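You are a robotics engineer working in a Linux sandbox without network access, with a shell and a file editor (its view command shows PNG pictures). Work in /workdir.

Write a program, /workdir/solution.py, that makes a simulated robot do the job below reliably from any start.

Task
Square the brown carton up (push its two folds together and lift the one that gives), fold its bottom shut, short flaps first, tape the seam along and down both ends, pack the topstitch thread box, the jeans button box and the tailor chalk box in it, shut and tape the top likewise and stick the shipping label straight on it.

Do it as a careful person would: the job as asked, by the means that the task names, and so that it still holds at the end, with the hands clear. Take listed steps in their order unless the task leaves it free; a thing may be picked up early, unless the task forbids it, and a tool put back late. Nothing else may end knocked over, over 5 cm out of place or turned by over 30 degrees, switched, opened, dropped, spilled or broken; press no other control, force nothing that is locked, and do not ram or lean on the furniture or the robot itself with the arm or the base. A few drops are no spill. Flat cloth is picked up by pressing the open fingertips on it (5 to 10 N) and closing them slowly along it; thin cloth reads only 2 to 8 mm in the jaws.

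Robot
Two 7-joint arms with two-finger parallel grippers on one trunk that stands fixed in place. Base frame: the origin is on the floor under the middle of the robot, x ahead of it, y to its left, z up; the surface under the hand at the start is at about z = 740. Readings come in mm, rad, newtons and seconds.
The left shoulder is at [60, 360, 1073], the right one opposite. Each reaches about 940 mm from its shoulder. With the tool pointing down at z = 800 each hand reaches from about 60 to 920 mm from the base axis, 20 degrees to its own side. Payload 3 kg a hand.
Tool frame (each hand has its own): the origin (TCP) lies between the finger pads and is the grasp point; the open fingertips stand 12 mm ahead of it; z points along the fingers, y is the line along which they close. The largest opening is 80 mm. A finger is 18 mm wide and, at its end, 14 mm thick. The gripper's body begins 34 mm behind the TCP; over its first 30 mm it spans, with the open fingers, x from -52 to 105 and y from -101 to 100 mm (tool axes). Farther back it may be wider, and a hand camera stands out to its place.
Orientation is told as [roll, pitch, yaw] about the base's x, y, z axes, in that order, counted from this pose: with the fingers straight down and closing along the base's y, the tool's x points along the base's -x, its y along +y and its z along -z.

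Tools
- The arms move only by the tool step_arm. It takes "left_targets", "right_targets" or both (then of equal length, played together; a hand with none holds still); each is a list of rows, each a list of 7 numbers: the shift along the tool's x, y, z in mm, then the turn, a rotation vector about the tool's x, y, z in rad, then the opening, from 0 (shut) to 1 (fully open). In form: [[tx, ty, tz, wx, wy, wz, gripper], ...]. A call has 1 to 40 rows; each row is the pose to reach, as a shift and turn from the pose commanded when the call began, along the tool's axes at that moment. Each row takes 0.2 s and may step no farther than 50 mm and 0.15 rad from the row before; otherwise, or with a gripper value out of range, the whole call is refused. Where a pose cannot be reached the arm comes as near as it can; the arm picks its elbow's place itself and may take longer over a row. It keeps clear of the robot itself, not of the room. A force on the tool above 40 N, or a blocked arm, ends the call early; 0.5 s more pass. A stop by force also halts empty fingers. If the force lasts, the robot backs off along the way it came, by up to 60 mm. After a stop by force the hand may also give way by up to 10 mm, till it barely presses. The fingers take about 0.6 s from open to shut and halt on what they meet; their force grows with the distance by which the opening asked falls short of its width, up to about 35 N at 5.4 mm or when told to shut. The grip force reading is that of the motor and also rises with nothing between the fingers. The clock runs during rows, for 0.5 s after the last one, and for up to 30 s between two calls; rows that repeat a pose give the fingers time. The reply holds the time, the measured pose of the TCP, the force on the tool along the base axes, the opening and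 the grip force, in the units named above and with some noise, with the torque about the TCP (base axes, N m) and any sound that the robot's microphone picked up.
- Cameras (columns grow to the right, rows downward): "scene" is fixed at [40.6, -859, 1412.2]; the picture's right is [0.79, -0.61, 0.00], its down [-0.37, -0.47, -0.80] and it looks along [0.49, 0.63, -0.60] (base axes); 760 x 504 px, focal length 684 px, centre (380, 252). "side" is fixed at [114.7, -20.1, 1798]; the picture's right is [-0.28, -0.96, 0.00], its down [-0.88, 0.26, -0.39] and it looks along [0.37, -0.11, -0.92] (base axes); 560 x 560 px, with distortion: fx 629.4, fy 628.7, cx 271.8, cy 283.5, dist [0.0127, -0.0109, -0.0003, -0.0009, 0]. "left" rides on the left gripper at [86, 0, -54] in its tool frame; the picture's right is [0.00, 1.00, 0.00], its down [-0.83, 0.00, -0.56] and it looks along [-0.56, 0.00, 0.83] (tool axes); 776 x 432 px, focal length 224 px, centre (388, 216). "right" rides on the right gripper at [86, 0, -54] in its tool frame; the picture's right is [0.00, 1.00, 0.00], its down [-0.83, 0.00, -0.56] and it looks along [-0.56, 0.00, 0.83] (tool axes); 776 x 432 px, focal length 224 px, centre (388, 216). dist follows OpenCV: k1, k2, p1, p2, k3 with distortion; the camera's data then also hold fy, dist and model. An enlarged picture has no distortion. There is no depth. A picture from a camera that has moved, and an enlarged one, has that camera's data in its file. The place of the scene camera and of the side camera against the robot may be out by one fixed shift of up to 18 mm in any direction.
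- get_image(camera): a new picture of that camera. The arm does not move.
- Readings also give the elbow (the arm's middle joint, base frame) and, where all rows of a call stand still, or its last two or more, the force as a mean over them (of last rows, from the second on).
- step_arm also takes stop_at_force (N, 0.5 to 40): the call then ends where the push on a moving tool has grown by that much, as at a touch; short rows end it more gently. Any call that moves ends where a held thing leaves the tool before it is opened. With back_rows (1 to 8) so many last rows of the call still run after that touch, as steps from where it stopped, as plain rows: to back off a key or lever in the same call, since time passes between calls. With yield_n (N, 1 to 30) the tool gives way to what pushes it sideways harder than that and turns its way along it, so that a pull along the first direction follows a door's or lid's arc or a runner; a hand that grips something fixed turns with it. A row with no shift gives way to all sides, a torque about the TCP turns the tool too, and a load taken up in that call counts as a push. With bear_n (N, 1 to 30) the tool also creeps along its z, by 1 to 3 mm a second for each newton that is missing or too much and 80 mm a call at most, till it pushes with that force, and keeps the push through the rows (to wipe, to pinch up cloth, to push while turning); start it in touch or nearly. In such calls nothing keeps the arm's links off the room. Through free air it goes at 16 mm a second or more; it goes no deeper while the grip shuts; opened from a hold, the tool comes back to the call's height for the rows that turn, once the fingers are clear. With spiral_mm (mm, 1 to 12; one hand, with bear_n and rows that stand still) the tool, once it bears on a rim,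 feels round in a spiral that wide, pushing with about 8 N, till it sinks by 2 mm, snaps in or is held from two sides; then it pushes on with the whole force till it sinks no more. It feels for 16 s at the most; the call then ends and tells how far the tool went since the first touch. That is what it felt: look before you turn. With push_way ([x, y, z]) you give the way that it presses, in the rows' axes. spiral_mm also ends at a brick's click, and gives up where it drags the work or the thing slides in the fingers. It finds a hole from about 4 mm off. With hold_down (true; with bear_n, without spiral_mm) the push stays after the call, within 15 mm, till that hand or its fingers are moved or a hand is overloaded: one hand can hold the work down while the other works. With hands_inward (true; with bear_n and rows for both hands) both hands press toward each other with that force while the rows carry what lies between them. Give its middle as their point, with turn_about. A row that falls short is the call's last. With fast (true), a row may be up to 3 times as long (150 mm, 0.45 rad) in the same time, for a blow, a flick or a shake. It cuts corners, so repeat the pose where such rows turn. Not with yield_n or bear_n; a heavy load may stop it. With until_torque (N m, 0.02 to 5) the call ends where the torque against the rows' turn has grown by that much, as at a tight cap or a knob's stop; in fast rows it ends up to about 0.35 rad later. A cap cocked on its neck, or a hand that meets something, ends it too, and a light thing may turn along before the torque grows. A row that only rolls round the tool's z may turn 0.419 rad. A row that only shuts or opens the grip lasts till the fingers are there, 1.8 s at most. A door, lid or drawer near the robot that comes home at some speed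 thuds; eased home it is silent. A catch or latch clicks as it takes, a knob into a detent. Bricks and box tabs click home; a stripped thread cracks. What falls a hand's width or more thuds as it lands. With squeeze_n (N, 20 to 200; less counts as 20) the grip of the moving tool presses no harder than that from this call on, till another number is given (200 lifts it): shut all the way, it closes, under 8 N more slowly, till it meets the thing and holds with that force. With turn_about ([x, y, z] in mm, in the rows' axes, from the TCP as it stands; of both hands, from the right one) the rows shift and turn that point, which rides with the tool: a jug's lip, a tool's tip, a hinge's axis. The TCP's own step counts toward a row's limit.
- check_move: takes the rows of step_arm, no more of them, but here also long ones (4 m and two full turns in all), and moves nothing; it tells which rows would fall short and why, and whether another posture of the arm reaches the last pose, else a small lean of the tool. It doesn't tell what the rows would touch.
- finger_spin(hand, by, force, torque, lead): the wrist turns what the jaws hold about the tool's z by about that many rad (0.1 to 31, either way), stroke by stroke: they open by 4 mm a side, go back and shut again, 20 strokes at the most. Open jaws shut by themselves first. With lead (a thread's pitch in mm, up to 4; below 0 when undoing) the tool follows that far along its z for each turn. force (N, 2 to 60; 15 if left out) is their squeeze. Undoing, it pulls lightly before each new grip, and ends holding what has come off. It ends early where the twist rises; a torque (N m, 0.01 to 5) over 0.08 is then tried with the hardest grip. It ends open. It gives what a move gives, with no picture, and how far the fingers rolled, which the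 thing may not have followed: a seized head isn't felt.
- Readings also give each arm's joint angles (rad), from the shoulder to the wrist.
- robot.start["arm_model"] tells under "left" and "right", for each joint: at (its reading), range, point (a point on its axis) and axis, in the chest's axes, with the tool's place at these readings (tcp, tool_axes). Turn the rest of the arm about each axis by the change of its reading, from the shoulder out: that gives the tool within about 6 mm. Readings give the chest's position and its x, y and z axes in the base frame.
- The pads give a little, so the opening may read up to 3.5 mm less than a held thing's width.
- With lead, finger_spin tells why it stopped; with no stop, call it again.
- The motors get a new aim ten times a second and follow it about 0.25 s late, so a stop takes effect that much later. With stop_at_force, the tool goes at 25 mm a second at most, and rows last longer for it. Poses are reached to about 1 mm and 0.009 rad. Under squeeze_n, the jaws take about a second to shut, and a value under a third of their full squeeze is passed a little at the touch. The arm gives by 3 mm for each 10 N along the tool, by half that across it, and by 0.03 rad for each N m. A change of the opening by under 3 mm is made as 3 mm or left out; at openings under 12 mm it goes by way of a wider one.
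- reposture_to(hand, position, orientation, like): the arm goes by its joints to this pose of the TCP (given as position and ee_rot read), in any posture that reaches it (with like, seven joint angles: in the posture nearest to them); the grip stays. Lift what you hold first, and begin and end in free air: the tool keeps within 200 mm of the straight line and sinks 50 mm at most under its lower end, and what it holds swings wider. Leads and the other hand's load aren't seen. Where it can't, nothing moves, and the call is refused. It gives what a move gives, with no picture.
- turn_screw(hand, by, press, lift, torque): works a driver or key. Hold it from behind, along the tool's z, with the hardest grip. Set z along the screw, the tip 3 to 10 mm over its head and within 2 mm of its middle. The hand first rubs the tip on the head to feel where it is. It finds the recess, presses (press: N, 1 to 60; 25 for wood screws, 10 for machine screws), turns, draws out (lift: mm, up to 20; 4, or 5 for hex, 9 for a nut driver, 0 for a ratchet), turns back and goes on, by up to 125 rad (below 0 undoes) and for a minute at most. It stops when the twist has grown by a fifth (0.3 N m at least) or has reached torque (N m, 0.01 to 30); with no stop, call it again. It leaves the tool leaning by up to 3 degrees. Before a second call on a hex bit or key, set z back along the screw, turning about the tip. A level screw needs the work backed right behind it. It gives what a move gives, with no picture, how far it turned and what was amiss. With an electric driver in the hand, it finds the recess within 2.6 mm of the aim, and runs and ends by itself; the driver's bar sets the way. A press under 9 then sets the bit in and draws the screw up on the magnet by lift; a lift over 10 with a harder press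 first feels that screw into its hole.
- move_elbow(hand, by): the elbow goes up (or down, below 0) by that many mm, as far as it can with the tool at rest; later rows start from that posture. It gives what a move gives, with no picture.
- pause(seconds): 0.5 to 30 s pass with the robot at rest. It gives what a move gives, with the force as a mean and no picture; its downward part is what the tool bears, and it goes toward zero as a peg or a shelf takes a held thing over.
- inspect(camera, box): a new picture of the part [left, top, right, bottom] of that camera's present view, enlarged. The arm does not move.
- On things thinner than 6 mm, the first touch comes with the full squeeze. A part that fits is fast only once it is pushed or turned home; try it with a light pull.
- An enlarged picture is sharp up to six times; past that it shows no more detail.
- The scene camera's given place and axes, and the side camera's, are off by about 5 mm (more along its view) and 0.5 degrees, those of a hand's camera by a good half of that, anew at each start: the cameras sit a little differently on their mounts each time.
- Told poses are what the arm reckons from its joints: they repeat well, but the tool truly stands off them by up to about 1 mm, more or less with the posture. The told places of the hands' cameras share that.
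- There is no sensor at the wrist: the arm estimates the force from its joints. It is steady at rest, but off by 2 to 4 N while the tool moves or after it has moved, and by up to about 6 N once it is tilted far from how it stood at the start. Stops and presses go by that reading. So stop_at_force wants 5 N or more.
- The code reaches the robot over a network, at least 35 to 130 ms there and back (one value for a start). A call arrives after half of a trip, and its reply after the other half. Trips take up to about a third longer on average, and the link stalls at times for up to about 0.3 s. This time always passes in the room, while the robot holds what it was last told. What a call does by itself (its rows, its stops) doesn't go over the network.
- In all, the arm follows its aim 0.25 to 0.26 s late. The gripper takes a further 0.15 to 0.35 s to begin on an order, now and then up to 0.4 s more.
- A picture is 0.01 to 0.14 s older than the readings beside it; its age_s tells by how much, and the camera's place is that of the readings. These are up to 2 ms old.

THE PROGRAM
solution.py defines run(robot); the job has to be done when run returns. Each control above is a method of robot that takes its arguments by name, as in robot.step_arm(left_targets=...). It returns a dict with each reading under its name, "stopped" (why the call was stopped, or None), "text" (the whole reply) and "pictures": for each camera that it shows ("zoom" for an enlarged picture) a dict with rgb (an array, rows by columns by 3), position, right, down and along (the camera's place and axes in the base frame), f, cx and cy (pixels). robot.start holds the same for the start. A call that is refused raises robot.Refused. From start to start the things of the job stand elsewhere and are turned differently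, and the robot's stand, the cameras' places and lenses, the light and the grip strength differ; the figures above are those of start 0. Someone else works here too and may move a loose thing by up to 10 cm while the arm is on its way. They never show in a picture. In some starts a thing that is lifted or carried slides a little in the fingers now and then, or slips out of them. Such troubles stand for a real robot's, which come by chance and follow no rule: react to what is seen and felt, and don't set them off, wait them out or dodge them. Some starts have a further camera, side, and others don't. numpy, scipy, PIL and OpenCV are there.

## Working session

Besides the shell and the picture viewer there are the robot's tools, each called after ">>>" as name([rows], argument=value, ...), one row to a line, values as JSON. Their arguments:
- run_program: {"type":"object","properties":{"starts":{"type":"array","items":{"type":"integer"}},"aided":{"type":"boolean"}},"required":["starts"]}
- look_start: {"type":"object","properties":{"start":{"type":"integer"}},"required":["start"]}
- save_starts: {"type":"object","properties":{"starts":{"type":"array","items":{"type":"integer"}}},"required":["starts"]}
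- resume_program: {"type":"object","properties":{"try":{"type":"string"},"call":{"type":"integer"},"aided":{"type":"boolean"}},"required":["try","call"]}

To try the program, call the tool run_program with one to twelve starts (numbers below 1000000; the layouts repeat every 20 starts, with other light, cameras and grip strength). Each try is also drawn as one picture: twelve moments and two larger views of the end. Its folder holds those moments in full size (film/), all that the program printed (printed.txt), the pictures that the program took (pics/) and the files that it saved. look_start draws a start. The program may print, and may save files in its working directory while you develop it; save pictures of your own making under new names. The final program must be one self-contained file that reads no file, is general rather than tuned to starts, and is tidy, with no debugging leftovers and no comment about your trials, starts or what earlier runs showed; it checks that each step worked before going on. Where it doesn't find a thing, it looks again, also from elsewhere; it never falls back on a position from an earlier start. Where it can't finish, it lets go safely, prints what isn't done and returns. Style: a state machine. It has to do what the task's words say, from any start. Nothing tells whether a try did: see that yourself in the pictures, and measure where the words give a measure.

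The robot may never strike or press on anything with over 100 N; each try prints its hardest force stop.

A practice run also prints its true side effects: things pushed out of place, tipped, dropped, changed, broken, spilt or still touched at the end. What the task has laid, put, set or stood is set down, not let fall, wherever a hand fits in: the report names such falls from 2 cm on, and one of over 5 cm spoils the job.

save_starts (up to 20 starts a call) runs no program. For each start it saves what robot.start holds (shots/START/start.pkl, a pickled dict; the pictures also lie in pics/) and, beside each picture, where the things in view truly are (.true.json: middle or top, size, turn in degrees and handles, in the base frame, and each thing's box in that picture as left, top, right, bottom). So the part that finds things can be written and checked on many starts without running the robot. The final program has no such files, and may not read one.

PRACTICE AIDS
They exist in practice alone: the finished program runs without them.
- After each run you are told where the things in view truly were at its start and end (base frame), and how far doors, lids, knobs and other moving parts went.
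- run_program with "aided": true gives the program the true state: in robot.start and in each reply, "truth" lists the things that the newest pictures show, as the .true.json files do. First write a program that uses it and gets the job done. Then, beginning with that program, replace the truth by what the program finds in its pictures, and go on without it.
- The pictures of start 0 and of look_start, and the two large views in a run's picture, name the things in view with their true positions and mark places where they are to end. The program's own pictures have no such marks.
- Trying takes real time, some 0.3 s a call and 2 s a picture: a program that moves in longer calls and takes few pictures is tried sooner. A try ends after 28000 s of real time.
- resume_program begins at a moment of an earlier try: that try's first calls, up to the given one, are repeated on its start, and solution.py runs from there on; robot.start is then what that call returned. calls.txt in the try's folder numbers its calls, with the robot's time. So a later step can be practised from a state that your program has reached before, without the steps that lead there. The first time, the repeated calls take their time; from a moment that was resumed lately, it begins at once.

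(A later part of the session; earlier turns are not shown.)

```bash
cd /workdir; cat src/a_geom.py src/c_arms.py
```

```text
"""Sets up, packs, tapes and labels a carton with two arms.

Lengths are in mm and angles in degrees. Heights called h are counted from the table top.
"""
from collections import namedtuple
from itertools import product

import cv2
import numpy as np
from scipy.optimize import least_squares
from scipy.spatial.transform import Rotation

X, Y, Z = np.eye(3)
HANDS = ("left", "right")
SIDE = {"left": 1, "right": -1}

TABLE_Z, TABLE_DEPTH, TABLE_WIDTH = 740.0, 700.0, 1200.0
LENGTH, WIDTH, FLAP = 223.0, 154.0, 76.0    # the carton, between the middles of its walls
LONG_HINGE, SHORT_HINGE = 51.0, 47.0        # from half the height of the walls
LABEL_SIZE, FEEDER_HEIGHT = (114.0, 76.0), 75.0

Good = namedtuple("Good", "size colour")    # colour: log(red / green), log(green / blue)
GOODS = {"topstitch thread box": Good((100.0, 50.0, 34.0), (0.85, 0.65)),
         "tailor chalk box": Good((80.0, 52.0, 24.0), (0.12, 1.1)),
         "jeans button box": Good((75.0, 48.0, 30.0), (-0.4, -0.6))}


class Setback(Exception):
    """A step did not work."""


# ---------------------------------------------------------------- geometry

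def vec(*values):
    return np.array(values, float)


def norm(v):
    return np.linalg.norm(v, axis=-1)


def unit(v):
    v = np.asarray(v, float)
    return v / norm(v)[..., None]


def sin(angle):
    return np.sin(np.radians(angle))


def cos(angle):
    return np.cos(np.radians(angle))


def wrap(angle, period=360, about=0):
    """The angle, changed by whole periods so as to lie nearest to `about`."""
    return about + (angle - about + period / 2) % period - period / 2


def rot(axis, angle):
    return Rotation.from_rotvec(unit(axis) * np.radians(angle)).as_matrix()


def rotvec(R):
    return Rotation.from_matrix(R).as_rotvec()


def down(yaw):
    """Tool axes with the fingers straight down; the camera looks toward `yaw`."""
    return rot(Z, yaw) @ np.diag([-1.0, 1.0, -1.0])


def frame(fingers, closing):
    """Tool axes from the way the fingers point and the line along which they close."""
    z = unit(fingers)
    y = unit(closing - z * (closing @ z))
    return np.column_stack([np.cross(y, z), y, z])


def grid(*axes):
    return np.stack(np.meshgrid(*axes, indexing="ij"), -1).reshape(-1, len(axes))


def span(low, high, step):
    return np.linspace(low, high, int(np.ceil(abs(high - low) / step)) + 1)


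class Place(namedtuple("Place", "x y yaw")):
    """A frame on the table top: x along the thing, y to the left of that, z up."""

    @property
    def axes(self):
        c, s = cos(self.yaw), sin(self.yaw)
        return np.array([[c, -s, 0], [s, c, 0], [0, 0, 1]])

    def world(self, points):
        return np.asarray(points, float) @ self.axes.T + (self.x, self.y, TABLE_Z)

    def local(self, points):
        return (np.asarray(points, float) - (self.x, self.y, TABLE_Z)) @ self.axes

    def moved(self, along=0, across=0, turn=0):
        return Place(*self.world((along, across, 0))[:2], self.yaw + turn)

    def facing(self, yaw, period=180):
        """The same place of a symmetric thing, told with the yaw nearest to this one."""
        return Place(self.x, self.y, wrap(self.yaw, period, yaw))

    def toward(self, other, part):
        return Place(*(np.add(self, part * np.subtract(other, self))))

    def distance(self, other):
        return np.hypot(self.x - other.x, self.y - other.y)

    def near(self, other, distance, angle):
        return self.distance(other) < distance and abs(wrap(self.yaw - other.yaw)) < angle


# ---------------------------------------------------------------- arms and cameras

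Pose = namedtuple("Pose", "p R opening", defaults=(None, None, None))   # what is None stays as it is
HIGH = TABLE_Z + 340                                                    # a tool up here passes over everything


def placed(ways, place):
    """Waypoints, each {hand: pose}, taken from the frame of a place into the base frame."""
    return [{hand: Pose(None if p is None else place.world(p), None if R is None else place.axes @ R, opening)
             for hand, (p, R, opening) in way.items()} for way in ways]


def only(hand, *poses):
    return [{hand: pose} for pose in poses]


def shifted(pose, shift):
    return pose._replace(p=pose.p + shift)


def heading(hand, p):
    """The direction from a hand's shoulder to a point."""
    return np.degrees(np.arctan2(p[1] - 360 * SIDE[hand], p[0] - 60))


def upright_posture(hand, pose):
    """Joint angles, in rad, with the elbow up and the wrist unwound, for a tool that points about down."""
    way = heading(hand, pose.p)
    roll = wrap(np.degrees(np.arctan2(-pose.R[0, 1], pose.R[1, 1])) - way, 360, -43 * SIDE[hand])
    return [np.radians(-SIDE[hand] * way), 0.1, 0, 2.1, 0, 1.0, np.radians(SIDE[hand] * roll)]


def look_pose(target, azimuth, elevation, distance):
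    """The tool's pose from which its camera has the target in the middle of the part that the fingers leave free."""
    R = rot(Z, azimuth) @ rot(Y, elevation - 70) @ down(0)
    way = rot(Z, azimuth) @ vec(cos(elevation), 0, -sin(elevation))
    return Pose(target - distance * way - R @ vec(86, 0, -54), R, 80)


class Arms:
    """Moves the tools through waypoints in the base frame and keeps track of the commanded poses."""

    def __init__(self, robot):
        self.robot, self.reply, self.heard, self.moves = robot, robot.start, "", 0
        self.aim = {hand: Pose(*self.pose(hand)[:2], self.width(hand)) for hand in HANDS}

    def call(self, control, **arguments):
        try:
            reply = getattr(self.robot, control)(**arguments)
        except self.robot.Refused as refusal:
            raise Setback(f"{control} was refused: {refusal}") from None
        if "left_position" in reply:
            self.reply = reply
        self.moves += control in ("step_arm", "reposture_to")
        self.heard += " ".join(line for line in reply["text"].splitlines() if "heard" in line)
        return reply

    def pose(self, hand):
        R = Rotation.from_euler("xyz", self.reply[hand + "_ee_rot"]).as_matrix() @ down(0)
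        return Pose(np.array(self.reply[hand + "_position"]), R)

    def width(self, hand):
        return self.reply[hand + "_grip_width"]

    def force(self, hand):
        return np.array(self.reply[hand + "_ft_force"])

    def sync(self, *hands):
        for hand in hands:
            self.aim[hand] = Pose(*self.pose(hand)[:2], self.aim[hand].opening)

    def pause(self, seconds=0.6):
        self.call("pause", seconds=seconds)

    def steps(self, ways, speed, spin):
        """The waypoints, split into steps of one row each."""
        now = {hand: self.aim[hand] for hand in HANDS if any(hand in way for way in ways)}
        for way in ways:
            goal = {hand: Pose(*(old if new is None else new for old, new in zip(now[hand], way.get(hand, Pose()))))
                    for hand in now}
            shifts = {hand: goal[hand].p - now[hand].p for hand in now}
            turns = {hand: rotvec(now[hand].R.T @ goal[hand].R) for hand in now}
            seconds = max(max(norm(shifts[hand]) / speed, np.degrees(norm(turns[hand])) / spin) for hand in now)
            count = max(1, int(np.ceil(seconds / 0.2 - 1e-6)))
            for part in np.arange(1, count + 1) / count:
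                yield {hand: Pose(now[hand].p + part * shifts[hand],
                                  now[hand].R @ Rotation.from_rotvec(part * turns[hand]).as_matrix(),
                                  goal[hand].opening) for hand in now}
            now = goal

    def row(self, hand, pose):
        p, R, _ = self.aim[hand]
        return [float(v) for v in (*(R.T @ (pose.p - p)), *rotvec(R.T @ pose.R), np.clip(pose.opening / 80, 0, 1))]

    def move(self, ways, speed=200, spin=35, **options):
        """Runs through the waypoints at mm and degrees a second. Tells whether a touch that was asked for ended it."""
        steps = list(self.steps(ways, speed, spin))
        while steps:
            rows = {hand: [self.row(hand, step[hand]) for step in steps[:40]] for hand in steps[0]}
            wide = [i for each in rows.values() for i, row in enumerate(each) if norm(row[3:6]) > 2.6]
            count = min(wide + [len(steps), 40])
            reply = self.call("step_arm", **{hand + "_targets": rows[hand][:count] for hand in rows}, **options)
            self.aim.update(steps[count - 1])
            steps = steps[count:]
            if reply["stopped"] and "as much as was asked" in reply["text"]:
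                self.sync(*rows)
                return True
            if reply["stopped"] or "out of reach" in reply["text"]:
                self.sync(*HANDS)
                raise Setback("the arm was stopped" if reply["stopped"] else "a pose was out of reach")
            if "bear_n" in options:
                self.sync(*rows)
        return False

    def go(self, hand, *poses, **options):
        return self.move(only(hand, *poses), **options)

    def by(self, hand, shift, **options):
        return self.go(hand, shifted(self.aim[hand], shift), **options)

    def grip(self, hand, opening, **options):
        """Sets the fingers and gives the width at which they end."""
        self.go(hand, Pose(opening=opening), Pose(), **options)
        self.pause()
        return self.width(hand)

    def rise(self, *hands):
        low = {hand: Pose(vec(*self.aim[hand].p[:2], HIGH)) for hand in hands if self.aim[hand].p[2] < HIGH - 10}
        if low:
            self.move([low])

    def travel(self, hand, pose, posture=None):
        """Goes up, and then by the joints to a pose in free air, with the arm in a known posture."""
        self.rise(hand)
        if pose.opening is not None and pose.opening != self.aim[hand].opening:
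            self.go(hand, Pose(opening=pose.opening))
        reply = self.call("reposture_to", hand=hand, position=pose.p.tolist(),
                          orientation=Rotation.from_matrix(pose.R @ down(0)).as_euler("xyz").tolist(),
                          like=[float(q) for q in posture or upright_posture(hand, pose)])
        self.sync(hand)
        if reply["stopped"] or norm(self.aim[hand].p - pose.p) > 15:
            self.sync(*HANDS)
            raise Setback("the arm did not get there")


class Cameras:
    """The two hand cameras."""

    def __init__(self, arms):
        self.arms = arms
        self.mounts = {hand: np.zeros(6) for hand in HANDS}
        self.first = {hand: (arms.robot.start["pictures"][hand], arms.pose(hand)) for hand in HANDS}

    def view(self, hand, points=None):
        """A new picture; enlarged, if points are given, to the part that holds them."""
        if points is None:
            picture = self.arms.call("get_image", camera=hand)["pictures"][hand]
        else:
            picture = self.arms.call("inspect", camera=hand, box=self.box(hand, points))["pictures"]["zoom"]
        return View(picture, self.mounts[hand], self.arms.width(hand))

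    def box(self, hand, points):
        (picture, then), now = self.first[hand], self.arms.pose(hand)
        pixels = View(picture, self.mounts[hand]).project((points - now.p) @ now.R @ then.R.T + then.p)
        size = np.array(picture["rgb"].shape[1::-1])
        low = np.clip(pixels.min(0), 0, size - 60)
        return [int(v) for v in (*low, *np.clip(pixels.max(0), low + 60, size))]
```

```bash
cd /workdir; cat src/b_vision.py
```

```text
# ---------------------------------------------------------------- pictures

class View:
    """A picture of a hand camera. `mount` corrects the camera's told place: shift, then turn, in its own axes."""

    def __init__(self, picture, mount, opening=80):
        self.picture, self.gap = picture, opening / 220 - 0.04
        self.centre = vec(picture["cx"], picture["cy"]) - 0.5
        self.rgb = cv2.GaussianBlur(picture["rgb"].astype(np.float32) + 8, (0, 0), 0.7)
        self.set_mount(mount)

    def set_mount(self, mount):
        told = np.column_stack([self.picture[k] for k in ("right", "down", "along")])
        self.eye = self.picture["position"] + told @ mount[:3]
        self.axes = told @ Rotation.from_rotvec(np.radians(mount[3:])).as_matrix()

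    def project(self, points):
        c = (points - self.eye) @ self.axes
        return c[..., :2] / np.maximum(c[..., 2:], 1) * self.picture["f"] + self.centre

    def scale(self, points):
        """Pixels for each mm."""
        return self.picture["f"] / np.maximum((points - self.eye) @ self.axes[:, 2], 1)

    def shows(self, points):
        """Which points lie in the picture and clear of the camera's own fingers."""
        pixels = self.project(points)
        right, below = np.moveaxis((pixels - self.centre) / self.picture["f"], -1, 0)
        clear = (below < 0.26) | ((abs(right) < self.gap) & (below < 0.8))
        return (pixels > 3).all(-1) & (pixels < np.subtract(self.rgb.shape[1::-1], 4)).all(-1) & clear

    def sample(self, pixels):
        """Colours at an array of pixels."""
        flat = pixels.reshape(len(pixels), -1, 2).astype(np.float32)
        values = cv2.remap(self.rgb, flat[..., 0], flat[..., 1], cv2.INTER_LINEAR, borderMode=cv2.BORDER_REPLICATE)
        return values.reshape(*pixels.shape[:-1], 3)


class Plan:
    """A view redrawn as seen from straight above, true to scale at one height. Rows run along x."""

    def __init__(self, view, xs, ys, h, step):
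        self.xs, self.ys, self.step = np.arange(*xs, step), np.arange(*ys, step), step
        points = grid(self.xs, self.ys, [TABLE_Z + h]).reshape(len(self.xs), len(self.ys), 3)
        self.log, self.valid = np.log(view.sample(view.project(points))), view.shows(points)
        self.chroma = -np.diff(self.log, axis=-1)

    def like(self, colour, spread):
        return np.exp(-0.5 * (norm(self.chroma - colour) / spread) ** 2)

    def white(self):
        return self.like((0.01, 0.03), 0.14)

    def above_surroundings(self, values, radius, amount):
        """From 0 to 1: whether the values lie below or above those around them."""
        values = values.astype(np.float32)
        return 0.5 + 0.5 * np.tanh((values - cv2.GaussianBlur(values, (0, 0), radius / self.step)) / amount)

    def match(self, layers, yaws):
        """The place at which a pattern fits best, and its score.

        A layer is a map from 0 to 1 and the points of the pattern at which it should be high; the worst layer counts.
        """
        layers = [(np.where(self.valid, values, 0.3).astype(np.float32), points) for values, points in layers]
        half = int(max(norm(points).max() for _, points in layers) / self.step) + 2
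        best = (0.0, Place(0, 0, 0))
        for yaw in yaws:
            scores = []
            for values, points in layers:
                cells = np.rint(points @ rot(Z, yaw)[:2, :2].T / self.step).astype(int) + half
                kernel = np.zeros((2 * half + 1,) * 2, np.float32)
                np.add.at(kernel, tuple(cells.T), 1 / len(cells))
                scores.append(cv2.filter2D(values, -1, kernel, borderType=cv2.BORDER_CONSTANT))
            score = 0.8 * np.min(scores, 0) + 0.2 * np.mean(scores, 0)
            i, j = np.unravel_index(score.argmax(), score.shape)
            if score[i, j] > best[0]:
                best = (float(score[i, j]), Place(self.xs[i], self.ys[j], yaw))
        return best


def patch(x0, x1, y0, y1):
    return grid(span(x0, x1, 2.5), span(y0, y1, 2.5))


def outline(length, width):
    x, y = length / 2, width / 2
    return np.vstack([patch(-x, x, -y, -y), patch(-x, x, y, y), patch(-x, -x, -y, y), patch(x, x, -y, y)])


def circle(x, y, radius, count=24):
    angles = np.arange(count) * 360 / count
    return np.column_stack([x + radius * cos(angles), y + radius * sin(angles)])


# ---------------------------------------------------------------- fitting wire models

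Shape = namedtuple("Shape", "edges faces")      # edges: pairs of points; faces: parallelograms that hide what is behind
Fit = namedtuple("Fit", "place extras score matches")


def loop(corners):
    corners = np.asarray(corners, float)
    return list(np.stack([corners, np.roll(corners, -1, 0)], 1))


def rectangle(x0, x1, y0, y1, h):
    return np.array([(x0, y0, h), (x1, y0, h), (x1, y1, h), (x0, y1, h)], float)


def ring(x, y, radius, h):
    return loop([(*point, h) for point in circle(x, y, radius)])


def unhidden(points, eye, faces):
    """Which points can be seen from the eye past the faces."""
    free = np.ones(len(points), bool)
    rays = points - eye
    for corner, a, _, b in faces:
        sides = np.array([a - corner, b - corner])
        normal = np.cross(*sides)
        part = (corner - eye) @ normal / (rays @ normal + 1e-9)
        inside = (eye + part[:, None] * rays - corner) @ np.linalg.pinv(sides)
        free &= ~((part > 0) & ((1 - part) * norm(rays) > 4) & (inside > 0.005).all(1) & (inside < 0.995).all(1))
    return free


class Wire:
    """Points along the edges of a model that one view can see. Its values are x, y, yaw and the model's extras."""

    def __init__(self, view, model, values):
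        self.view, self.model = view, model
        shape, place = model(*values[3:]), Place(*values[:3])
        eye = place.local(view.eye)
        counts = [max(1, int(norm(b - a) / min(5, norm(eye) / 70))) for a, b in shape.edges]
        self.edge = np.repeat(np.arange(len(counts)), counts)
        self.part = np.concatenate([(np.arange(n) + 0.5) / n for n in counts])[:, None]
        points = self.local(values)[0]
        seen = view.shows(place.world(points)) & unhidden(points, eye, shape.faces)
        self.edge, self.part, self.share = self.edge[seen], self.part[seen], seen.mean()

    def local(self, values):
        a, b = np.array(self.model(*values[3:]).edges)[self.edge].transpose(1, 0, 2)
        return a + self.part * (b - a), unit(b - a)

    def pixels(self, values):
        return self.view.project(Place(*values[:3]).world(self.local(values)[0]))

    def probe(self, values, offsets):
        """Looks across the edges. Gives pixels, normals, pixels per mm and the strength of an edge at each offset."""
        points, ways = self.local(values)
        place = Place(*values[:3])
        pixels = self.view.project(place.world(points))
        along = unit(self.view.project(place.world(points + ways)) - pixels + 1e-9)
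        normals = along[:, ::-1] * (1, -1)
        scale = self.view.scale(place.world(points))
        shift = offsets[None, :, None] * (scale[:, None] * normals)[:, None]
        before, after = (sum(self.view.sample(pixels[:, None] + shift + (k * along + s * normals)[:, None])
                             for k in (-2, 0, 2)) for s in (-1, 1))
        steep = norm(after - before) + norm(np.diff(after - before, axis=-1))
        peaks = steep >= cv2.dilate(steep, np.ones((1, 2 * int(4 / scale.mean()) + 3), np.uint8))
        peaks[:, [0, -1]] = False
        ratio = np.log(after / before)
        size = norm(ratio) + 2 * norm(np.diff(ratio, axis=-1))
        return pixels, normals, scale, peaks * size ** 2 / (size ** 2 + 0.12 ** 2)


def fit(views, model, guess, spread, blurs=(4, 2.5, 1.5, 1, 0.7)):
    """Draws a wire model onto the edges in some views. `spread` tells how far each value may be from the guess."""
    guess, spread = np.array(guess, float), np.array(spread, float)
    values = guess.copy()
    for blur in blurs:
        wires = [wire for wire in (Wire(view, model, values) for view in views) if len(wire.edge) > 10]
        if not wires:
            return Fit(Place(*guess[:3]), guess[3:], 0.0, None)
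        offsets = span(-3 * blur, 3 * blur, 0.25)
        pixels, normals, scale, strength = map(np.concatenate, zip(*(wire.probe(values, offsets) for wire in wires)))
        moved = [np.concatenate([wire.pixels(values + 0.1 * e) for wire in wires]) for e in np.eye(len(values))]
        slopes = (((np.array(moved) - pixels) * normals).sum(-1) * 10 / scale).T
        change = np.zeros(len(values))
        for _ in range(6):
            pull = strength * np.exp(-0.5 * ((offsets - (slopes @ change)[:, None]) / blur) ** 2)
            total = pull.sum(1)
            aims, weights = pull @ offsets / (total + 1e-9), total / (total + 0.3)
            weighted = slopes.T * weights / (4 * blur ** 2)
            change = np.linalg.solve(weighted @ slopes + np.diag(spread ** -2),
                                     weighted @ aims + (guess - values) / spread ** 2)
        values += change
    score = np.mean((strength * (abs(offsets - (slopes @ change)[:, None]) < 1.6)).max(1)) * min(1, len(pixels) / 30)
    matches = (wires[0], pixels + (aims * scale)[:, None] * normals, normals * (weights / scale)[:, None])
    return Fit(Place(*values[:3]), values[3:], float(score), matches)


def pads_model(rise):
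    """The outline of the pads of the open fingers, in the tool's frame."""
    half = np.array([(9.1, 42, 10.3), (9.1, 49.2, 10.3), (9.1, 49.2, -3.8), (-9.7, 48.9, -3.8), (-9.7, 42, -3.8)])
    return Shape([edge for s in (-1, 1) for edge in loop(half * (1, s, 1) + rise * Z)[:-1]], [])


def find_pads(picture, p, R):
    """The camera's own open fingers. The picture is told in the frame of the tool, which is at p with the axes R."""
    axes = {key: picture[key] @ R for key in ("right", "down", "along")}
    view = View({**picture, **axes, "position": (picture["position"] - p) @ R + TABLE_Z * Z}, np.zeros(6), 1000)
    return best_of(fit([view], pads_model, (x, 0, 0, z), (4, 4, 0.5, 4), (3, 2, 1.2, 0.7, 0.4))
                   for x, z in product((-2, 2), (-4, 0, 4)))


def calibrate(sightings, pads):
    """The cameras' mounts with which the pads are where they belong and each thing is at one place; and these places.

    A sighting is the hand, the thing's name and its fit.
    """
    places = {name: found.place for _, name, found in sightings}
    names = list(places)

    def misses(found, mount, values):
        wire, pixels, normals = found.matches
        wire.view.set_mount(mount)
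        return ((wire.pixels(values) - pixels) * normals).sum(1)

    def errors(values):
        mounts = dict(zip(HANDS, values[:12].reshape(2, 6)))
        parts = [values[:12] / np.tile((1, 1, 1, 0.12, 0.12, 0.12), 2)]
        parts += [misses(found, mounts[hand], np.zeros(4)) for hand, found in pads.items() if found.score > 0.85]
        for hand, name, found in sightings:
            x, y, yaw = values[12:].reshape(-1, 3)[names.index(name)]
            parts.append(0.5 * misses(found, mounts[hand], (x, y, wrap(yaw, 180, found.place.yaw))))
        return np.concatenate(parts)

    start = np.concatenate([np.zeros(12)] + [places[name] for name in names])
    values = least_squares(errors, start, loss="soft_l1", max_nfev=25).x
    return dict(zip(HANDS, values[:12].reshape(2, 6))), dict(zip(names, map(Place._make, values[12:].reshape(-1, 3))))


# ---------------------------------------------------------------- the things of the job

def good_model(name):
    length, width, height = GOODS[name].size
    top = rectangle(-length / 2, length / 2, -width / 2, width / 2, height)
    paper = rectangle(5.7 - length / 2, length / 2 - 5.7, 5.7 - width / 2, width / 2 - 5.7, height)
    return lambda: Shape(loop(top) + loop(paper), [])


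def label_model():
    """The label on its feeder; x points from the free edge of the label over the feeder."""
    x, y = np.divide(LABEL_SIZE, 2)
    return Shape(loop(rectangle(-x - 1, x - 1, -y, y, FEEDER_HEIGHT)), [])


def gun_model():
    """The tape gun on its side; x points from the handle to the roller."""
    top, bottom = rectangle(-150.5, -23.5, -26.5, -6, 43), rectangle(-150.5, -23.5, -26.5, -6, 13)
    rings = ring(36.8, 9.3, 37.7, 53.3) + ring(36.8, 9.3, 54, 52.5) + ring(139.5, -49, 12, 55)
    sides = [np.array([a, b, b - 30 * Z, a - 30 * Z]) for a, b in loop(top)]
    return Shape(rings + loop(top) + loop(bottom)[::2], [top] + sides)


def flat_model():
    """The flat carton about the middle of its lower long wall; x points across the folds, to the long upper panel."""
    edges = []
    for s in (-1, 1):
        edges += [((-107, s * 123, 7), (36, s * 123, 12)), ((42, s * 127, 12), (257, s * 127, 12))]
        edges += [((x, s * 52, h), (x, s * 123, h)) for x, h in ((-107, 7), (36, 12), (42, 12), (257, 12))]
    edges += [((x, -46, h), (x, 46, h)) for x, h in ((-110, 7), (260, 12))]
    return Shape(list(np.array(edges, float)), [])


def refine(view, model, score, place, least):
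    if score < least:
        return None
    found = fit([view], model, place, (10, 10, 6))
    return found if found.score > 0.4 else None


def best_of(fits):
    return max(filter(None, fits), key=lambda found: found.score, default=None)


def find_good(view, name, xs, ys, h=0):
    (length, width, height), colour = GOODS[name]
    plan = Plan(view, xs, ys, h + height, 2)
    shade = np.clip((plan.chroma - (0.1, 0.15)) @ unit(np.subtract(colour, (0.1, 0.15))) / 0.45, 0, 1)
    hue = np.exp(-0.5 * (norm(unit(plan.chroma + 1e-6) - unit(colour)) / 0.3) ** 2)
    layers = [(plan.white(), outline(length - 19, width - 19)), (shade * hue, outline(length - 5, width - 5))]
    return refine(view, good_model(name), *plan.match(layers, range(0, 180, 5)), 0.4)


def find_label(view, xs, ys):
    plan = Plan(view, xs, ys, FEEDER_HEIGHT, 2.5)
    length, width = LABEL_SIZE
    bright = plan.above_surroundings(plan.log[..., 1], 30, 0.3)
    rim = np.vstack([patch(-20, 75, -52, -45), patch(-20, 75, 45, 52), patch(64, 75, -45, 45)])
    layers = [(plan.white() * bright, outline(length - 9, width - 9)), (1 - bright, rim),
              (plan.like((-0.05, -0.1), 0.2), rim)]
    return refine(view, label_model, *plan.match(layers, range(-90, 91, 5)), 0.45)


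def find_gun(view, xs, ys):
    plan = Plan(view, xs, ys, 50, 3)
    red = np.clip((plan.chroma @ (1, -0.6) - 0.35) / 0.3, 0, 1)
    orange = np.clip((plan.chroma @ (0.5, 1) - 0.55) / 0.3, 0, 1) * (1 - red)
    layers = [(red, circle(36, 9.5, 28)), (orange, circle(36, 9.5, 46)), (red, patch(-135, -35, -19, -12))]
    score, place = plan.match(layers, range(0, 360, 4))
    return best_of(refine(view, gun_model, score, place.moved(36, 9.5, turn).moved(-36, -9.5), 0.45)
                   for turn in (-10, -5, 0, 5, 10))


def find_flat(view, xs, ys):
    plan = Plan(view, xs, ys, 10, 3)
    card = plan.above_surroundings(plan.chroma.sum(-1) + 0.25 * plan.log[..., 1], 9, 0.03)
    layers = [(card, outline(354, 240)), (1 - card, outline(380, 264))]
    score, place = plan.match(layers, range(0, 180, 2))
    return best_of(refine(view, flat_model, score, place.moved(turn=turn).moved(-75), 0.55) for turn in (0, 180))


def find_leaflet(view, xs, ys):
    """The middle of the foot of the instruction card that stands at the back of the table, or None."""
    plan = Plan(view, xs, ys, 5, 4)
    white = plan.white() * plan.above_surroundings(plan.log[..., 1], 40, 0.2)
    ends = np.vstack([patch(2, 8, -245, -225), patch(2, 8, 225, 245)])
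    layers = [(white, patch(4, 9, -205, 205)), (1 - white, patch(-14, -6, -205, 205)), (1 - white, ends)]
    score, place = plan.match(layers, range(-24, 25, 2))
    return place if score > 0.5 else None


def straight_edges(plan, axis):
    """How strongly an edge runs right across the plan, at each step along this axis."""
    steps = norm(np.gradient(cv2.GaussianBlur(plan.log, (0, 0), 1), axis=axis))
    steps = np.moveaxis(np.where(plan.valid, steps, np.nan), axis, 0)
    return np.array([np.nanpercentile(row, 25) if np.isfinite(row).mean() > 0.6 else 0 for row in steps])


def find_table(view):
    """The near right corner of the table, or None."""
    plan = Plan(view, (120, 520), (-680, 200), 0, 3)
    strength = straight_edges(plan, 0)
    if strength.max() < 0.04:
        return None
    last = np.flatnonzero(strength > max(0.04, 0.3 * strength.max()))[-1]
    front = plan.xs[max(0, last - 3):][strength[max(0, last - 3):last + 1].argmax()]
    plan = Plan(view, (front + 20, front + 250), (-1050, -560), 0, 3)
    strength = straight_edges(plan, 1)
    return Place(float(front), plan.ys[strength.argmax()] + 8.0, 0) if strength.max() > 0.08 else None
```

```bash
cd /workdir; cat src/d_paths.py src/z_dev.py
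```

```text
# ---------------------------------------------------------------- paths, each in the frame of its thing
# The flat or lying carton: x across the folds, from the middle of the lower long wall; y toward the top flaps.
# The standing carton: x along the seam, from its middle.

ACROSS, ALONG = -90, 18                 # the seam's yaw for the short flaps; for the long flaps and the tape
Stance = namedtuple("Stance", "middle top")     # heights of the middle of the walls and of the shut upper end
BOTTOM_UP, UPRIGHT = Stance(126.0, 179.0), Stance(51.0, 104.0)
CREASE_TIME = 4                         # seconds for which a crease is held bent, so that it sets
ROLLER = vec(-187, -33.5, 0)            # the tape gun's roller, in the frame of the tool that holds it
GUN_GRIP = Pose(vec(-48, -15.5, 29), down(0), 44)


def flat_press(across):
    """Both hands on the flat carton, to each side of its middle on a line at this yaw."""
    return {hand: Pose(vec(75, 0, 24) + 95 * SIDE[hand] * (rot(Z, across) @ X),
                       down(across + 90 + 90 * SIDE[hand]) @ rot(Y, -10), 40) for hand in HANDS}


def fold_stop(angle):
    """The left fingers as a stop at the left fold. The hand leans out of the way as the wall rises."""
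    lean = np.interp(angle, (35, 70), (0, 30))
    R = rot(Y, -lean)
    return Pose(vec(-112, 0, 5 + 0.3 * lean) + R @ vec(-9, 0, 9), R @ down(0), 64)


def fold_arc(angle):
    """Where the right fold is, when the short walls stand at this angle."""
    return vec(110 + 150 * cos(angle), 0, 150 * sin(angle))


def fold_pusher(angle):
    """The right fingers at the right fold. They meet a flat carton high up, where a push has a lever to open it."""
    return Pose(fold_arc(angle) + vec(9, 0, np.interp(angle, (6, 25), (14, 9))), down(180), 64)


def lift_fold(touch, start, angles):
    """From a touch on the right fold at the start angle, squeezes the folds together and carries that fold up."""
    squeezes = np.interp(angles, (2, 2.8, 5.5, 7, 12, 25, 45), (0, 2, 17, 17, 14, 8, 4))
    return [{"left": fold_stop(angle),
             "right": Pose(touch + fold_pusher(angle).p - fold_pusher(start).p - squeeze * X)}
            for angle, squeeze in zip(angles, squeezes)]


def bend_over(corner, start, angles):
    """The right fingers on the upper corner, which is here at the start angle."""
    return only("right", *(Pose(corner + fold_arc(angle) - fold_arc(start)) for angle in angles))


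def tube_pinch(angle, slant):
    """The left fingers about the upper long flap at the bottom end of the lying carton."""
    return Pose(vec(WIDTH * cos(angle) - 30, -119, WIDTH * sin(angle) + 1), frame(rot(Z, -slant) @ Y, Z), 40)


def on_flap(hinge, out, angle, reach, tips, inner=False):
    """The TCP's place at which the fingertips, given from the TCP, lie on a flap that is folded inward by the angle."""
    along = Z * cos(angle) - out * sin(angle)
    normal = (Z * sin(angle) + out * cos(angle)) * (-1 if inner else 1)
    return hinge + along * (reach - np.mean(tips @ along)) + normal * (2 - min(tips @ normal))


def short_flap_way(stance, angle, up=0, back=0):
    """Both hands, each with its inner finger on a short flap."""
    way = {}
    for hand in HANDS:
        out = -SIDE[hand] * X
        R = rot(Y, -SIDE[hand] * np.interp(angle, (110, 160), (30, 8))) @ down(90)
        tips = np.array([R @ vec(0, -SIDE[hand] * y, 12) for y in (40, 54)])
        reach = np.interp(angle, (0, 90, 135), (55, 48, 36))
        p = on_flap(out * 112 + Z * (stance.middle + SHORT_HINGE), out, angle, reach, tips)
        way[hand] = Pose(p + up * Z + back * out, R, 80)
    return way


def long_flap_way(stance, angle, up=0, back=0, inner=False):
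    """Both hands, each with both fingers on the outer or the inner face of a long flap."""
    way = {}
    for hand in HANDS:
        out = SIDE[hand] * Y
        R = rot(X, -SIDE[hand] * (25 if inner else 32)) @ down(-90 * SIDE[hand])
        tips = np.array([R @ vec(x, 0, 12) for x in (-9, 9)])
        reach = 58 if inner else np.interp(angle, (0, 90), (55, 48))
        p = on_flap(out * WIDTH / 2 + Z * (stance.middle + LONG_HINGE), out, angle, reach, tips, inner)
        way[hand] = Pose(p + up * Z + back * out, R, 80)
    return way


def gun_way(stance, x, h, lean, y=0):
    """The gun with its roller at x and at h over the top. The handle leans toward the near end by `lean`."""
    R = rot(Y, -lean) @ frame(Y, X)
    return {"right": Pose(vec(x, y, stance.top + h) - R @ ROLLER, R)}


# The roller's x, its height over the top and the gun's lean, from the far wall to the cut at the near wall.
TAPE_APPROACH = ((90, 60, -10, -170), (135, 50, -10, -60), (137, 30, -10), (135, -42, -10))
TAPE_FAR_END = ((121, -42, -10), (121, -6, -10), (124, 6, -10), (123, 17, -10), (116, 19, -10), (107, 17, -10),
                (104, 11, -10), (60, 11, -10))
TAPE_TOP = ((0, 11, 0), (-40, 11, 10), (-90, 11, 20))
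TAPE_NEAR_END = ((-110, 10, 20), (-125, 12, 35), (-134, 6, 48), (-134, -15, 48), (-124, -15, 48), (-124, -40, 48))
TAPE_CUT = ((-124, -40, 36), (-165, -45, 30))


def flap_press(stance, h):
    """The left fingers on both long flaps, near the end that is taped last."""
    return Pose(vec(-70, 0, stance.top + 12 + h), down(0), 64 if h > 0 else 48)


def edge_hold(stance, h, out=0):
    """The left fingers on the left edge of the top, clear of the gun."""
    R = rot(X, -35) @ down(-90)
    return Pose(vec(10, 66 + out, stance.top + 5 + h) - 12 * R[:, 2], R, 56)


def clamp_way(middle, yaw, roll, half):
    """Both hands with their fingertips `half` to each side of a point, rolled with the carton about its cross axis."""
    way = {}
    for hand in HANDS:
        out = SIDE[hand] * (rot(Z, yaw) @ Y)
        R = rot(out, SIDE[hand] * roll) @ frame(-out, np.cross(out, Z)) @ rot(Y, 12 * cos(roll))
        way[hand] = Pose(middle + out * (half + 9 * abs(R[:, 0] @ out)) - 12 * R[:, 2], R, 80)
    return way


CLAMP = 73.25
CLAMP_POSTURES = {"left": (1.0, 0.5, -0.1, 2.1, 2.66, 0.8, -2.85), "right": (-0.2, 0.46, 0, 2.2, 0.8, 1.3, -2.7)}
Quarter = namedtuple("Quarter", "start end yaws roll")
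QUARTERS = (Quarter(vec(-50, 0, 149), vec(19, -29, 163), (0, -15), 0),
            Quarter(vec(-61, -7.5, 163), vec(36, -41, 113), (-15, -23), 90))


def quarter_turn(quarter):
    """Lifts the clamped carton a little and rolls it forward onto its next side."""
    ways = []
    for part in np.linspace(0, 1, 7):
        middle = quarter.start + part * (quarter.end - quarter.start)
        middle[2] = 14 + quarter.start[2] * cos(90 * part) + quarter.end[2] * sin(90 * part)
        ways.append(clamp_way(middle, np.interp(part, (0, 1), quarter.yaws), quarter.roll + 90 * part, CLAMP))
    return ways


def good_grip(name, offset=0, turn=0):
    """The left fingers about the top of a box, across its width, with the camera tipped up."""
    _, width, height = GOODS[name].size
    return Pose(vec(offset, 0, height + 1), down(turn) @ rot(Y, 15), width + 12)


def label_hold(pitch):
    """Tool axes with the fingers pointing forward and down, one over the other."""
    return frame(vec(cos(pitch), 0, -sin(pitch)), Z) @ rot(Y, 15)


LABEL_POSTURE = (0.03, 0.54, 0.72, 2.31, -1.76, 1.1, 0.69)
LABEL_MIDDLE = vec(0, 34, UPRIGHT.top)
LABEL_LAYING = [Pose(LABEL_MIDDLE + (x, 0, h), label_hold(46)) for x, h in ((-1, 140), (-1, 93), (-19, 72), (-34, 48), (-39, 30))]
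LABEL_RETREAT = [Pose(LABEL_MIDDLE + (x, 0, h), label_hold(46)) for x, h in ((-54, 34), (-74, 45))]


# ---------------------------------------------------------------- room on the table

Block = namedtuple("Block", "place length width height slope", defaults=(0,))


def blocks_of(name, place):
    """The room that a thing takes."""
    if name in GOODS:
        return [Block(place, *GOODS[name].size)]
    if name == "label":
        return [Block(place.moved(22), 120, 120, FEEDER_HEIGHT + 2), Block(place, *LABEL_SIZE, FEEDER_HEIGHT + 2)]
    if name == "gun":
        return [Block(place.moved(-86, -15), 130, 24, 46), Block(place.moved(30, 10), 116, 108, 60),
                Block(place.moved(110, -32, -35), 100, 36, 57)]
    return [Block(place.moved(150), 300, 430, 270, 60)] if name == "leaflet" else []


def clearance(points, blocks):
    """About how far the nearest of the points is from the blocks."""
    least = 100.0
    for block in blocks:
        x, y, h = block.place.local(points).T
        gaps = np.maximum(np.maximum(abs(x) - block.length / 2, abs(y) - block.width / 2), h - block.height)
        if block.slope:
            gaps = np.maximum(gaps, h * cos(block.slope) - (x + block.length / 2) * sin(block.slope))
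        least = min(least, gaps.min())
    return least


def hand_points(pose):
    """Points on the fingers, body, camera and wrist of a hand."""
    half = (80 if pose.opening is None else pose.opening) / 2
    fingers = grid((-9, 9), (half, half + 14), (12, -5)), grid((-9, 9), [half + 26], [-25])
    parts = [*fingers, *(finger * (1, -1, 1) for finger in fingers), grid((-18, 18), span(-101, 101, 26), (-34, -110)),
             grid([-52], (-17, 17), (-47, -83)), grid((50, 78, 96, 113), (-18, 18), (-44, -88))]
    for x, y, radius, z in ((0, 0, 46, -115), (0, 0, 48, -180), (0, 0, 50, -245), (-44, 44, 26, -132)):
        parts.append(np.insert(circle(x, y, radius, 8), 2, z, 1))
    return np.vstack(parts) @ pose.R.T + pose.p


def swept(ways):
    return np.vstack([hand_points(pose) for way in ways for pose in way.values()])


def footprint(x0, x1, y0, y1):
    return grid(span(x0, x1, 25), span(y0, y1, 25), [0])


FLAT_FOOTPRINT = footprint(-112, 262, -128, 128)


def squaring_room():
    ways = [{"left": fold_stop(a), "right": fold_pusher(a)} for a in (2, 12, 55, 84)]
    ways += only("left", shifted(fold_stop(2), -14 * X), shifted(fold_stop(84), vec(-25, 0, 30)))
    leaning_wall = np.vstack([grid([-110 - h], span(-128, 128, 32), [h]) for h in (35, 55, 75, 106)])
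    return np.vstack([swept(ways + only("right", shifted(fold_pusher(2), 9 * X))), FLAT_FOOTPRINT, leaning_wall])


def taping_room(stance):
    guns = [gun_way(stance, *stop) for stop in (*TAPE_APPROACH, TAPE_NEAR_END[2], TAPE_CUT[-1])]
    outline_of_gun = np.insert(np.vstack([circle(-82, 26, 56, 12), patch(104, 104, -11, 11)]), 2, 0, 1)
    points = [swept(guns)] + [outline_of_gun @ way["right"].R.T + way["right"].p for way in guns]
    points += [np.insert(circle(0, 0, radius, 36), 2, 0, 1) for radius in (100, 140)]
    if stance == BOTTOM_UP:
        ways = [clamp_way(q.start, q.yaws[0], q.roll, 100) for q in QUARTERS] + quarter_turn(QUARTERS[0])[1:4]
        ways += [clamp_way(q.end, q.yaws[1], q.roll + 90, 100) for q in QUARTERS]
        points += [swept(ways), footprint(-130, 100, -130, 40)]
    return np.vstack(points)


def wrist_room(pose):
    """How far the left wrist is from the axis of the right shoulder."""
    return norm((pose.p - 210 * pose.R[:, 2])[:2] - (60, -360))


def clear_of_shoulder(place, stance):
    """Whether the gun's handle, and the wrist of the hand that lays the label, pass the right shoulder."""
    gun = placed([gun_way(stance, *TAPE_NEAR_END[2])], place)[0]["right"]
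    label = placed(only("left", LABEL_RETREAT[-1]), place)[0]["left"]
    return norm((gun.p + 104 * gun.R[:, 0])[:2] - (90, -325)) > 98 and (stance == BOTTOM_UP or wrist_room(label) > 212)


def roomiest(places, points, blocks, cost):
    """The place with enough room about the points, or the most, at the least cost; and the room there."""
    rooms = [min(clearance(place.world(points), blocks), 22) for place in places]
    best = int(np.argmax([room - cost(place) for room, place in zip(rooms, places)]))
    return places[best], rooms[best]


# ================================================================ dev wrapper
import pickle, time, traceback
np.set_printoptions(precision=1, suppress=True, linewidth=170)
class TRD(dict):
    def __missing__(self, k):
        if self: raise KeyError(k)
        return {"now": None}
TR = TRD(); LOG = []; NCALL = [0]
def r1(v): return np.round(np.array(v, float), 1).tolist()
_call = Arms.call
def call(self, control, **a):
    NCALL[0] += 1
    r = _call(self, control, **a)
    if "truth" in r:
        self.truth = {t["name"].replace("brown carton ", ""): t for t in r["truth"]}
        TR.update(self.truth)
    ex = [l[:110] for l in r["text"].split("\n") if l and not l.startswith(("left_", "right_", "chest", "clock", "stops so", "left joints", "right joints")) and "as much as was asked" not in l]
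    if ex and control in ("step_arm", "reposture_to"): print("   [%d]" % NCALL[0], ex)
    if control == "step_arm" and ex and ("reach" in r["text"] or r["stopped"]) and "as much" not in r["text"]:
        print("      ", *[(r1(r[h + "_position"]), r1(r[h + "_ft_force"]), np.round(r[h + "_joint angles"], 2).tolist()) for h in HANDS])
    return r
Arms.call = call
_view = Cameras.view
def view(self, hand, points=None):
    v = _view(self, hand, points)
    LOG.append(dict(n=NCALL[0], hand=hand, state=JOB[0].state, cam={k: x for k, x in v.picture.items() if k != "rgb"}, png=cv2.imencode(".png", v.picture["rgb"])[1],
                    opening=self.arms.width(hand), mount=self.mounts[hand], truth=dict(TR), seen=list(getattr(self.arms, "truth", {})), stance=tuple(JOB[0].stance),
                    guess=JOB[0].carton_place and tuple(JOB[0].carton_place), things={k: tuple(p) for k, p in JOB[0].things.items()}, table=JOB[0].table and tuple(JOB[0].table)))
    return v
Cameras.view = view
JOB = []
class Stop(Exception): pass
def true_things(T):
    P = lambda n, dy=0: Place(*T[n]["centre"][:2], T[n]["yaw"] + dy) if n in T else None
    return dict(gun=P("red tape gun"), label=P("shipping label", 90), flat=P("brown carton"), **{n: P(n) for n in GOODS})
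def true_carton(T, stance, guess):
    e = "bottom" if stance[0] > 100 else "top"
    F = {n: T[f"{n} {e} flap"] for n in ("front", "back", "left", "right")}; P = {n: np.array(f["pivot"], float) for n, f in F.items()}
    c = (P["front"] + P["back"]) / 2; d = P["right"] - P["left"]; place = Place(c[0], c[1], np.degrees(np.arctan2(d[1], d[0]))).facing(-36)
    L = {n: place.local(p) for n, p in P.items()}
    s = sorted(("left", "right"), key=lambda n: L[n][0]); l = sorted(("front", "back"), key=lambda n: L[n][1])
    return Carton(place, (L[l[1]][0] - L[l[0]][0]) / 154, [F[n]["now"] for n in s], [F[n]["now"] for n in l]), L[l[0]][2]
def diff(a, b, per=360): return r1([a.x - b.x, a.y - b.y, wrap(a.yaw - b.yaw, per)]) if a and b else None
class Dev(Job):
    state = ""
    def note(self, *w): print("   [%d]" % NCALL[0], *[r1(x) if isinstance(x, (np.ndarray, float)) else x for x in w])
    def flaps(self):
        e = "bottom" if self.stance[0] > 100 else "top"
        return [TR.get(f"{n} {e} flap", {}).get("now") for n in ("left", "right", "front", "back")], TR.get("right wall", {}).get("now")
    def find_tube(self, views):
        t = (true_things(TR)["flat"], max(2, TR["right wall"]["now"])) if TR else None
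        if not hasattr(Job, "find_tube") or TRUTH: print("   tube", r1(t[0]), t[1]); return t
        f = Job.find_tube(self, views); print("   tube", r1(f[0]), r1(f[1]), *(["err", diff(f[0], t[0]), r1(f[1] - t[1])] if t else [])); return f
    def find_carton(self, views):
        try: t, h = true_carton(TR, self.stance, self.carton_place)
        except KeyError: t = None
        if not hasattr(Job, "find_carton") or TRUTH: print("   carton", r1(t.place), "skew %.2f" % t.skew, t.short, t.long, "h", r1(h)); return t
        f = Job.find_carton(self, views); print("   carton", r1(f.place), "skew %.2f" % f.skew, r1(f.short), r1(f.long), *(["err", diff(f.place, t.place), t.short, t.long] if t else [])); return f
    def close_look(self, name, *a):
        p = Job.close_look(self, name, *a); print("   close", name, r1(p), "err", diff(p, true_things(TR)[name], 180 if name in GOODS else 360)); return p
    def see_flat(self):
        p = Job.see_flat(self); print("   flat", r1(p), "err", diff(p, true_things(TR)["flat"])); return p
    def choose_work_place(self):
        Job.choose_work_place(self); print("   work place", r1(self.work_place))
    def drag_flat(self, a, b):
        print("   drag to", r1(b)); Job.drag_flat(self, a, b)
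def wrap_state(name):
    def f(self):
        self.state = name; print("[%d] t=%.0f %s" % (NCALL[0], self.arms.reply["clock"], name))
        SNAP[NCALL[0]] = (name, {k: v for k, v in self.__dict__.items() if k not in ("arms", "cameras", "last_look", "survey")}, self.cameras.mounts, dict(self.arms.aim))
        SNAP[NCALL[0]] = plain(SNAP[NCALL[0]])
        if name in STOP: raise Stop()
        try: nxt = getattr(Job, name)(self)
        except Setback:
            FAILS.append(name)
            Image.fromarray(self.arms.call("get_image", camera="scene")["pictures"]["scene"]["rgb"]).save("fail%d.png" % len(FAILS))
            if len(FAILS) > MAXFAIL: traceback.print_exc(limit=-3); raise Stop()
            raise
        if name == "survey":
            print("   table", r1(self.table), "leaflet", self.things.get("leaflet") and r1(self.things["leaflet"]), "mounts", [r1(m) for m in self.cameras.mounts.values()])
            print("   err", [diff(self.things[n], p, 180 if n in GOODS else 360) for n, p in true_things(TR).items()])
        return nxt
    setattr(Dev, name, f)
def plain(x):
    if isinstance(x, Place): return "Place(%r,%r,%r)" % tuple(map(float, x))
    if isinstance(x, Stance): return "Stance(%r,%r)" % tuple(x)
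    if isinstance(x, Pose): return "Pose(%s,%s,%s)" % tuple(map(plain, x))
    if isinstance(x, np.ndarray): return "np.array(%r)" % x.tolist()
    if isinstance(x, dict): return "{%s}" % ",".join("%r:%s" % (k, plain(v)) for k, v in x.items())
    if isinstance(x, (list, tuple)): return ("[%s]" if isinstance(x, list) else "(%s,)") % ",".join(map(plain, x))
    return repr(x.item() if isinstance(x, np.generic) else x)
from PIL import Image
SNAP = {}; FAILS = []
for _n in STATES: wrap_state(_n)
def run(robot):
    if RESUME: robot.start["pictures"] = {h: robot.get_image(camera=h)["pictures"][h] for h in HANDS}
    job = Dev(robot); JOB.append(job)
    if RESUME:
        NCALL[0], (name, d, job.cameras.mounts, aim) = RESUME
        job.__dict__.update(d); job.survey = lambda: name; NCALL[0] += 2
        for h in HANDS: job.arms.aim[h] = job.arms.aim[h]._replace(opening=aim[h].opening)
    try: experiment(job) if 'experiment' in globals() else job.run()
    except Stop: print("stopped")
    except Exception: traceback.print_exc(limit=-4, file=__import__("sys").stdout)
    print("END t=%.0f calls=%d fails=%s" % (job.arms.reply["clock"], NCALL[0], FAILS))
    pickle.dump(LOG, open("views.pkl", "wb")); pickle.dump(SNAP, open("snap.pkl", "wb"))
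```

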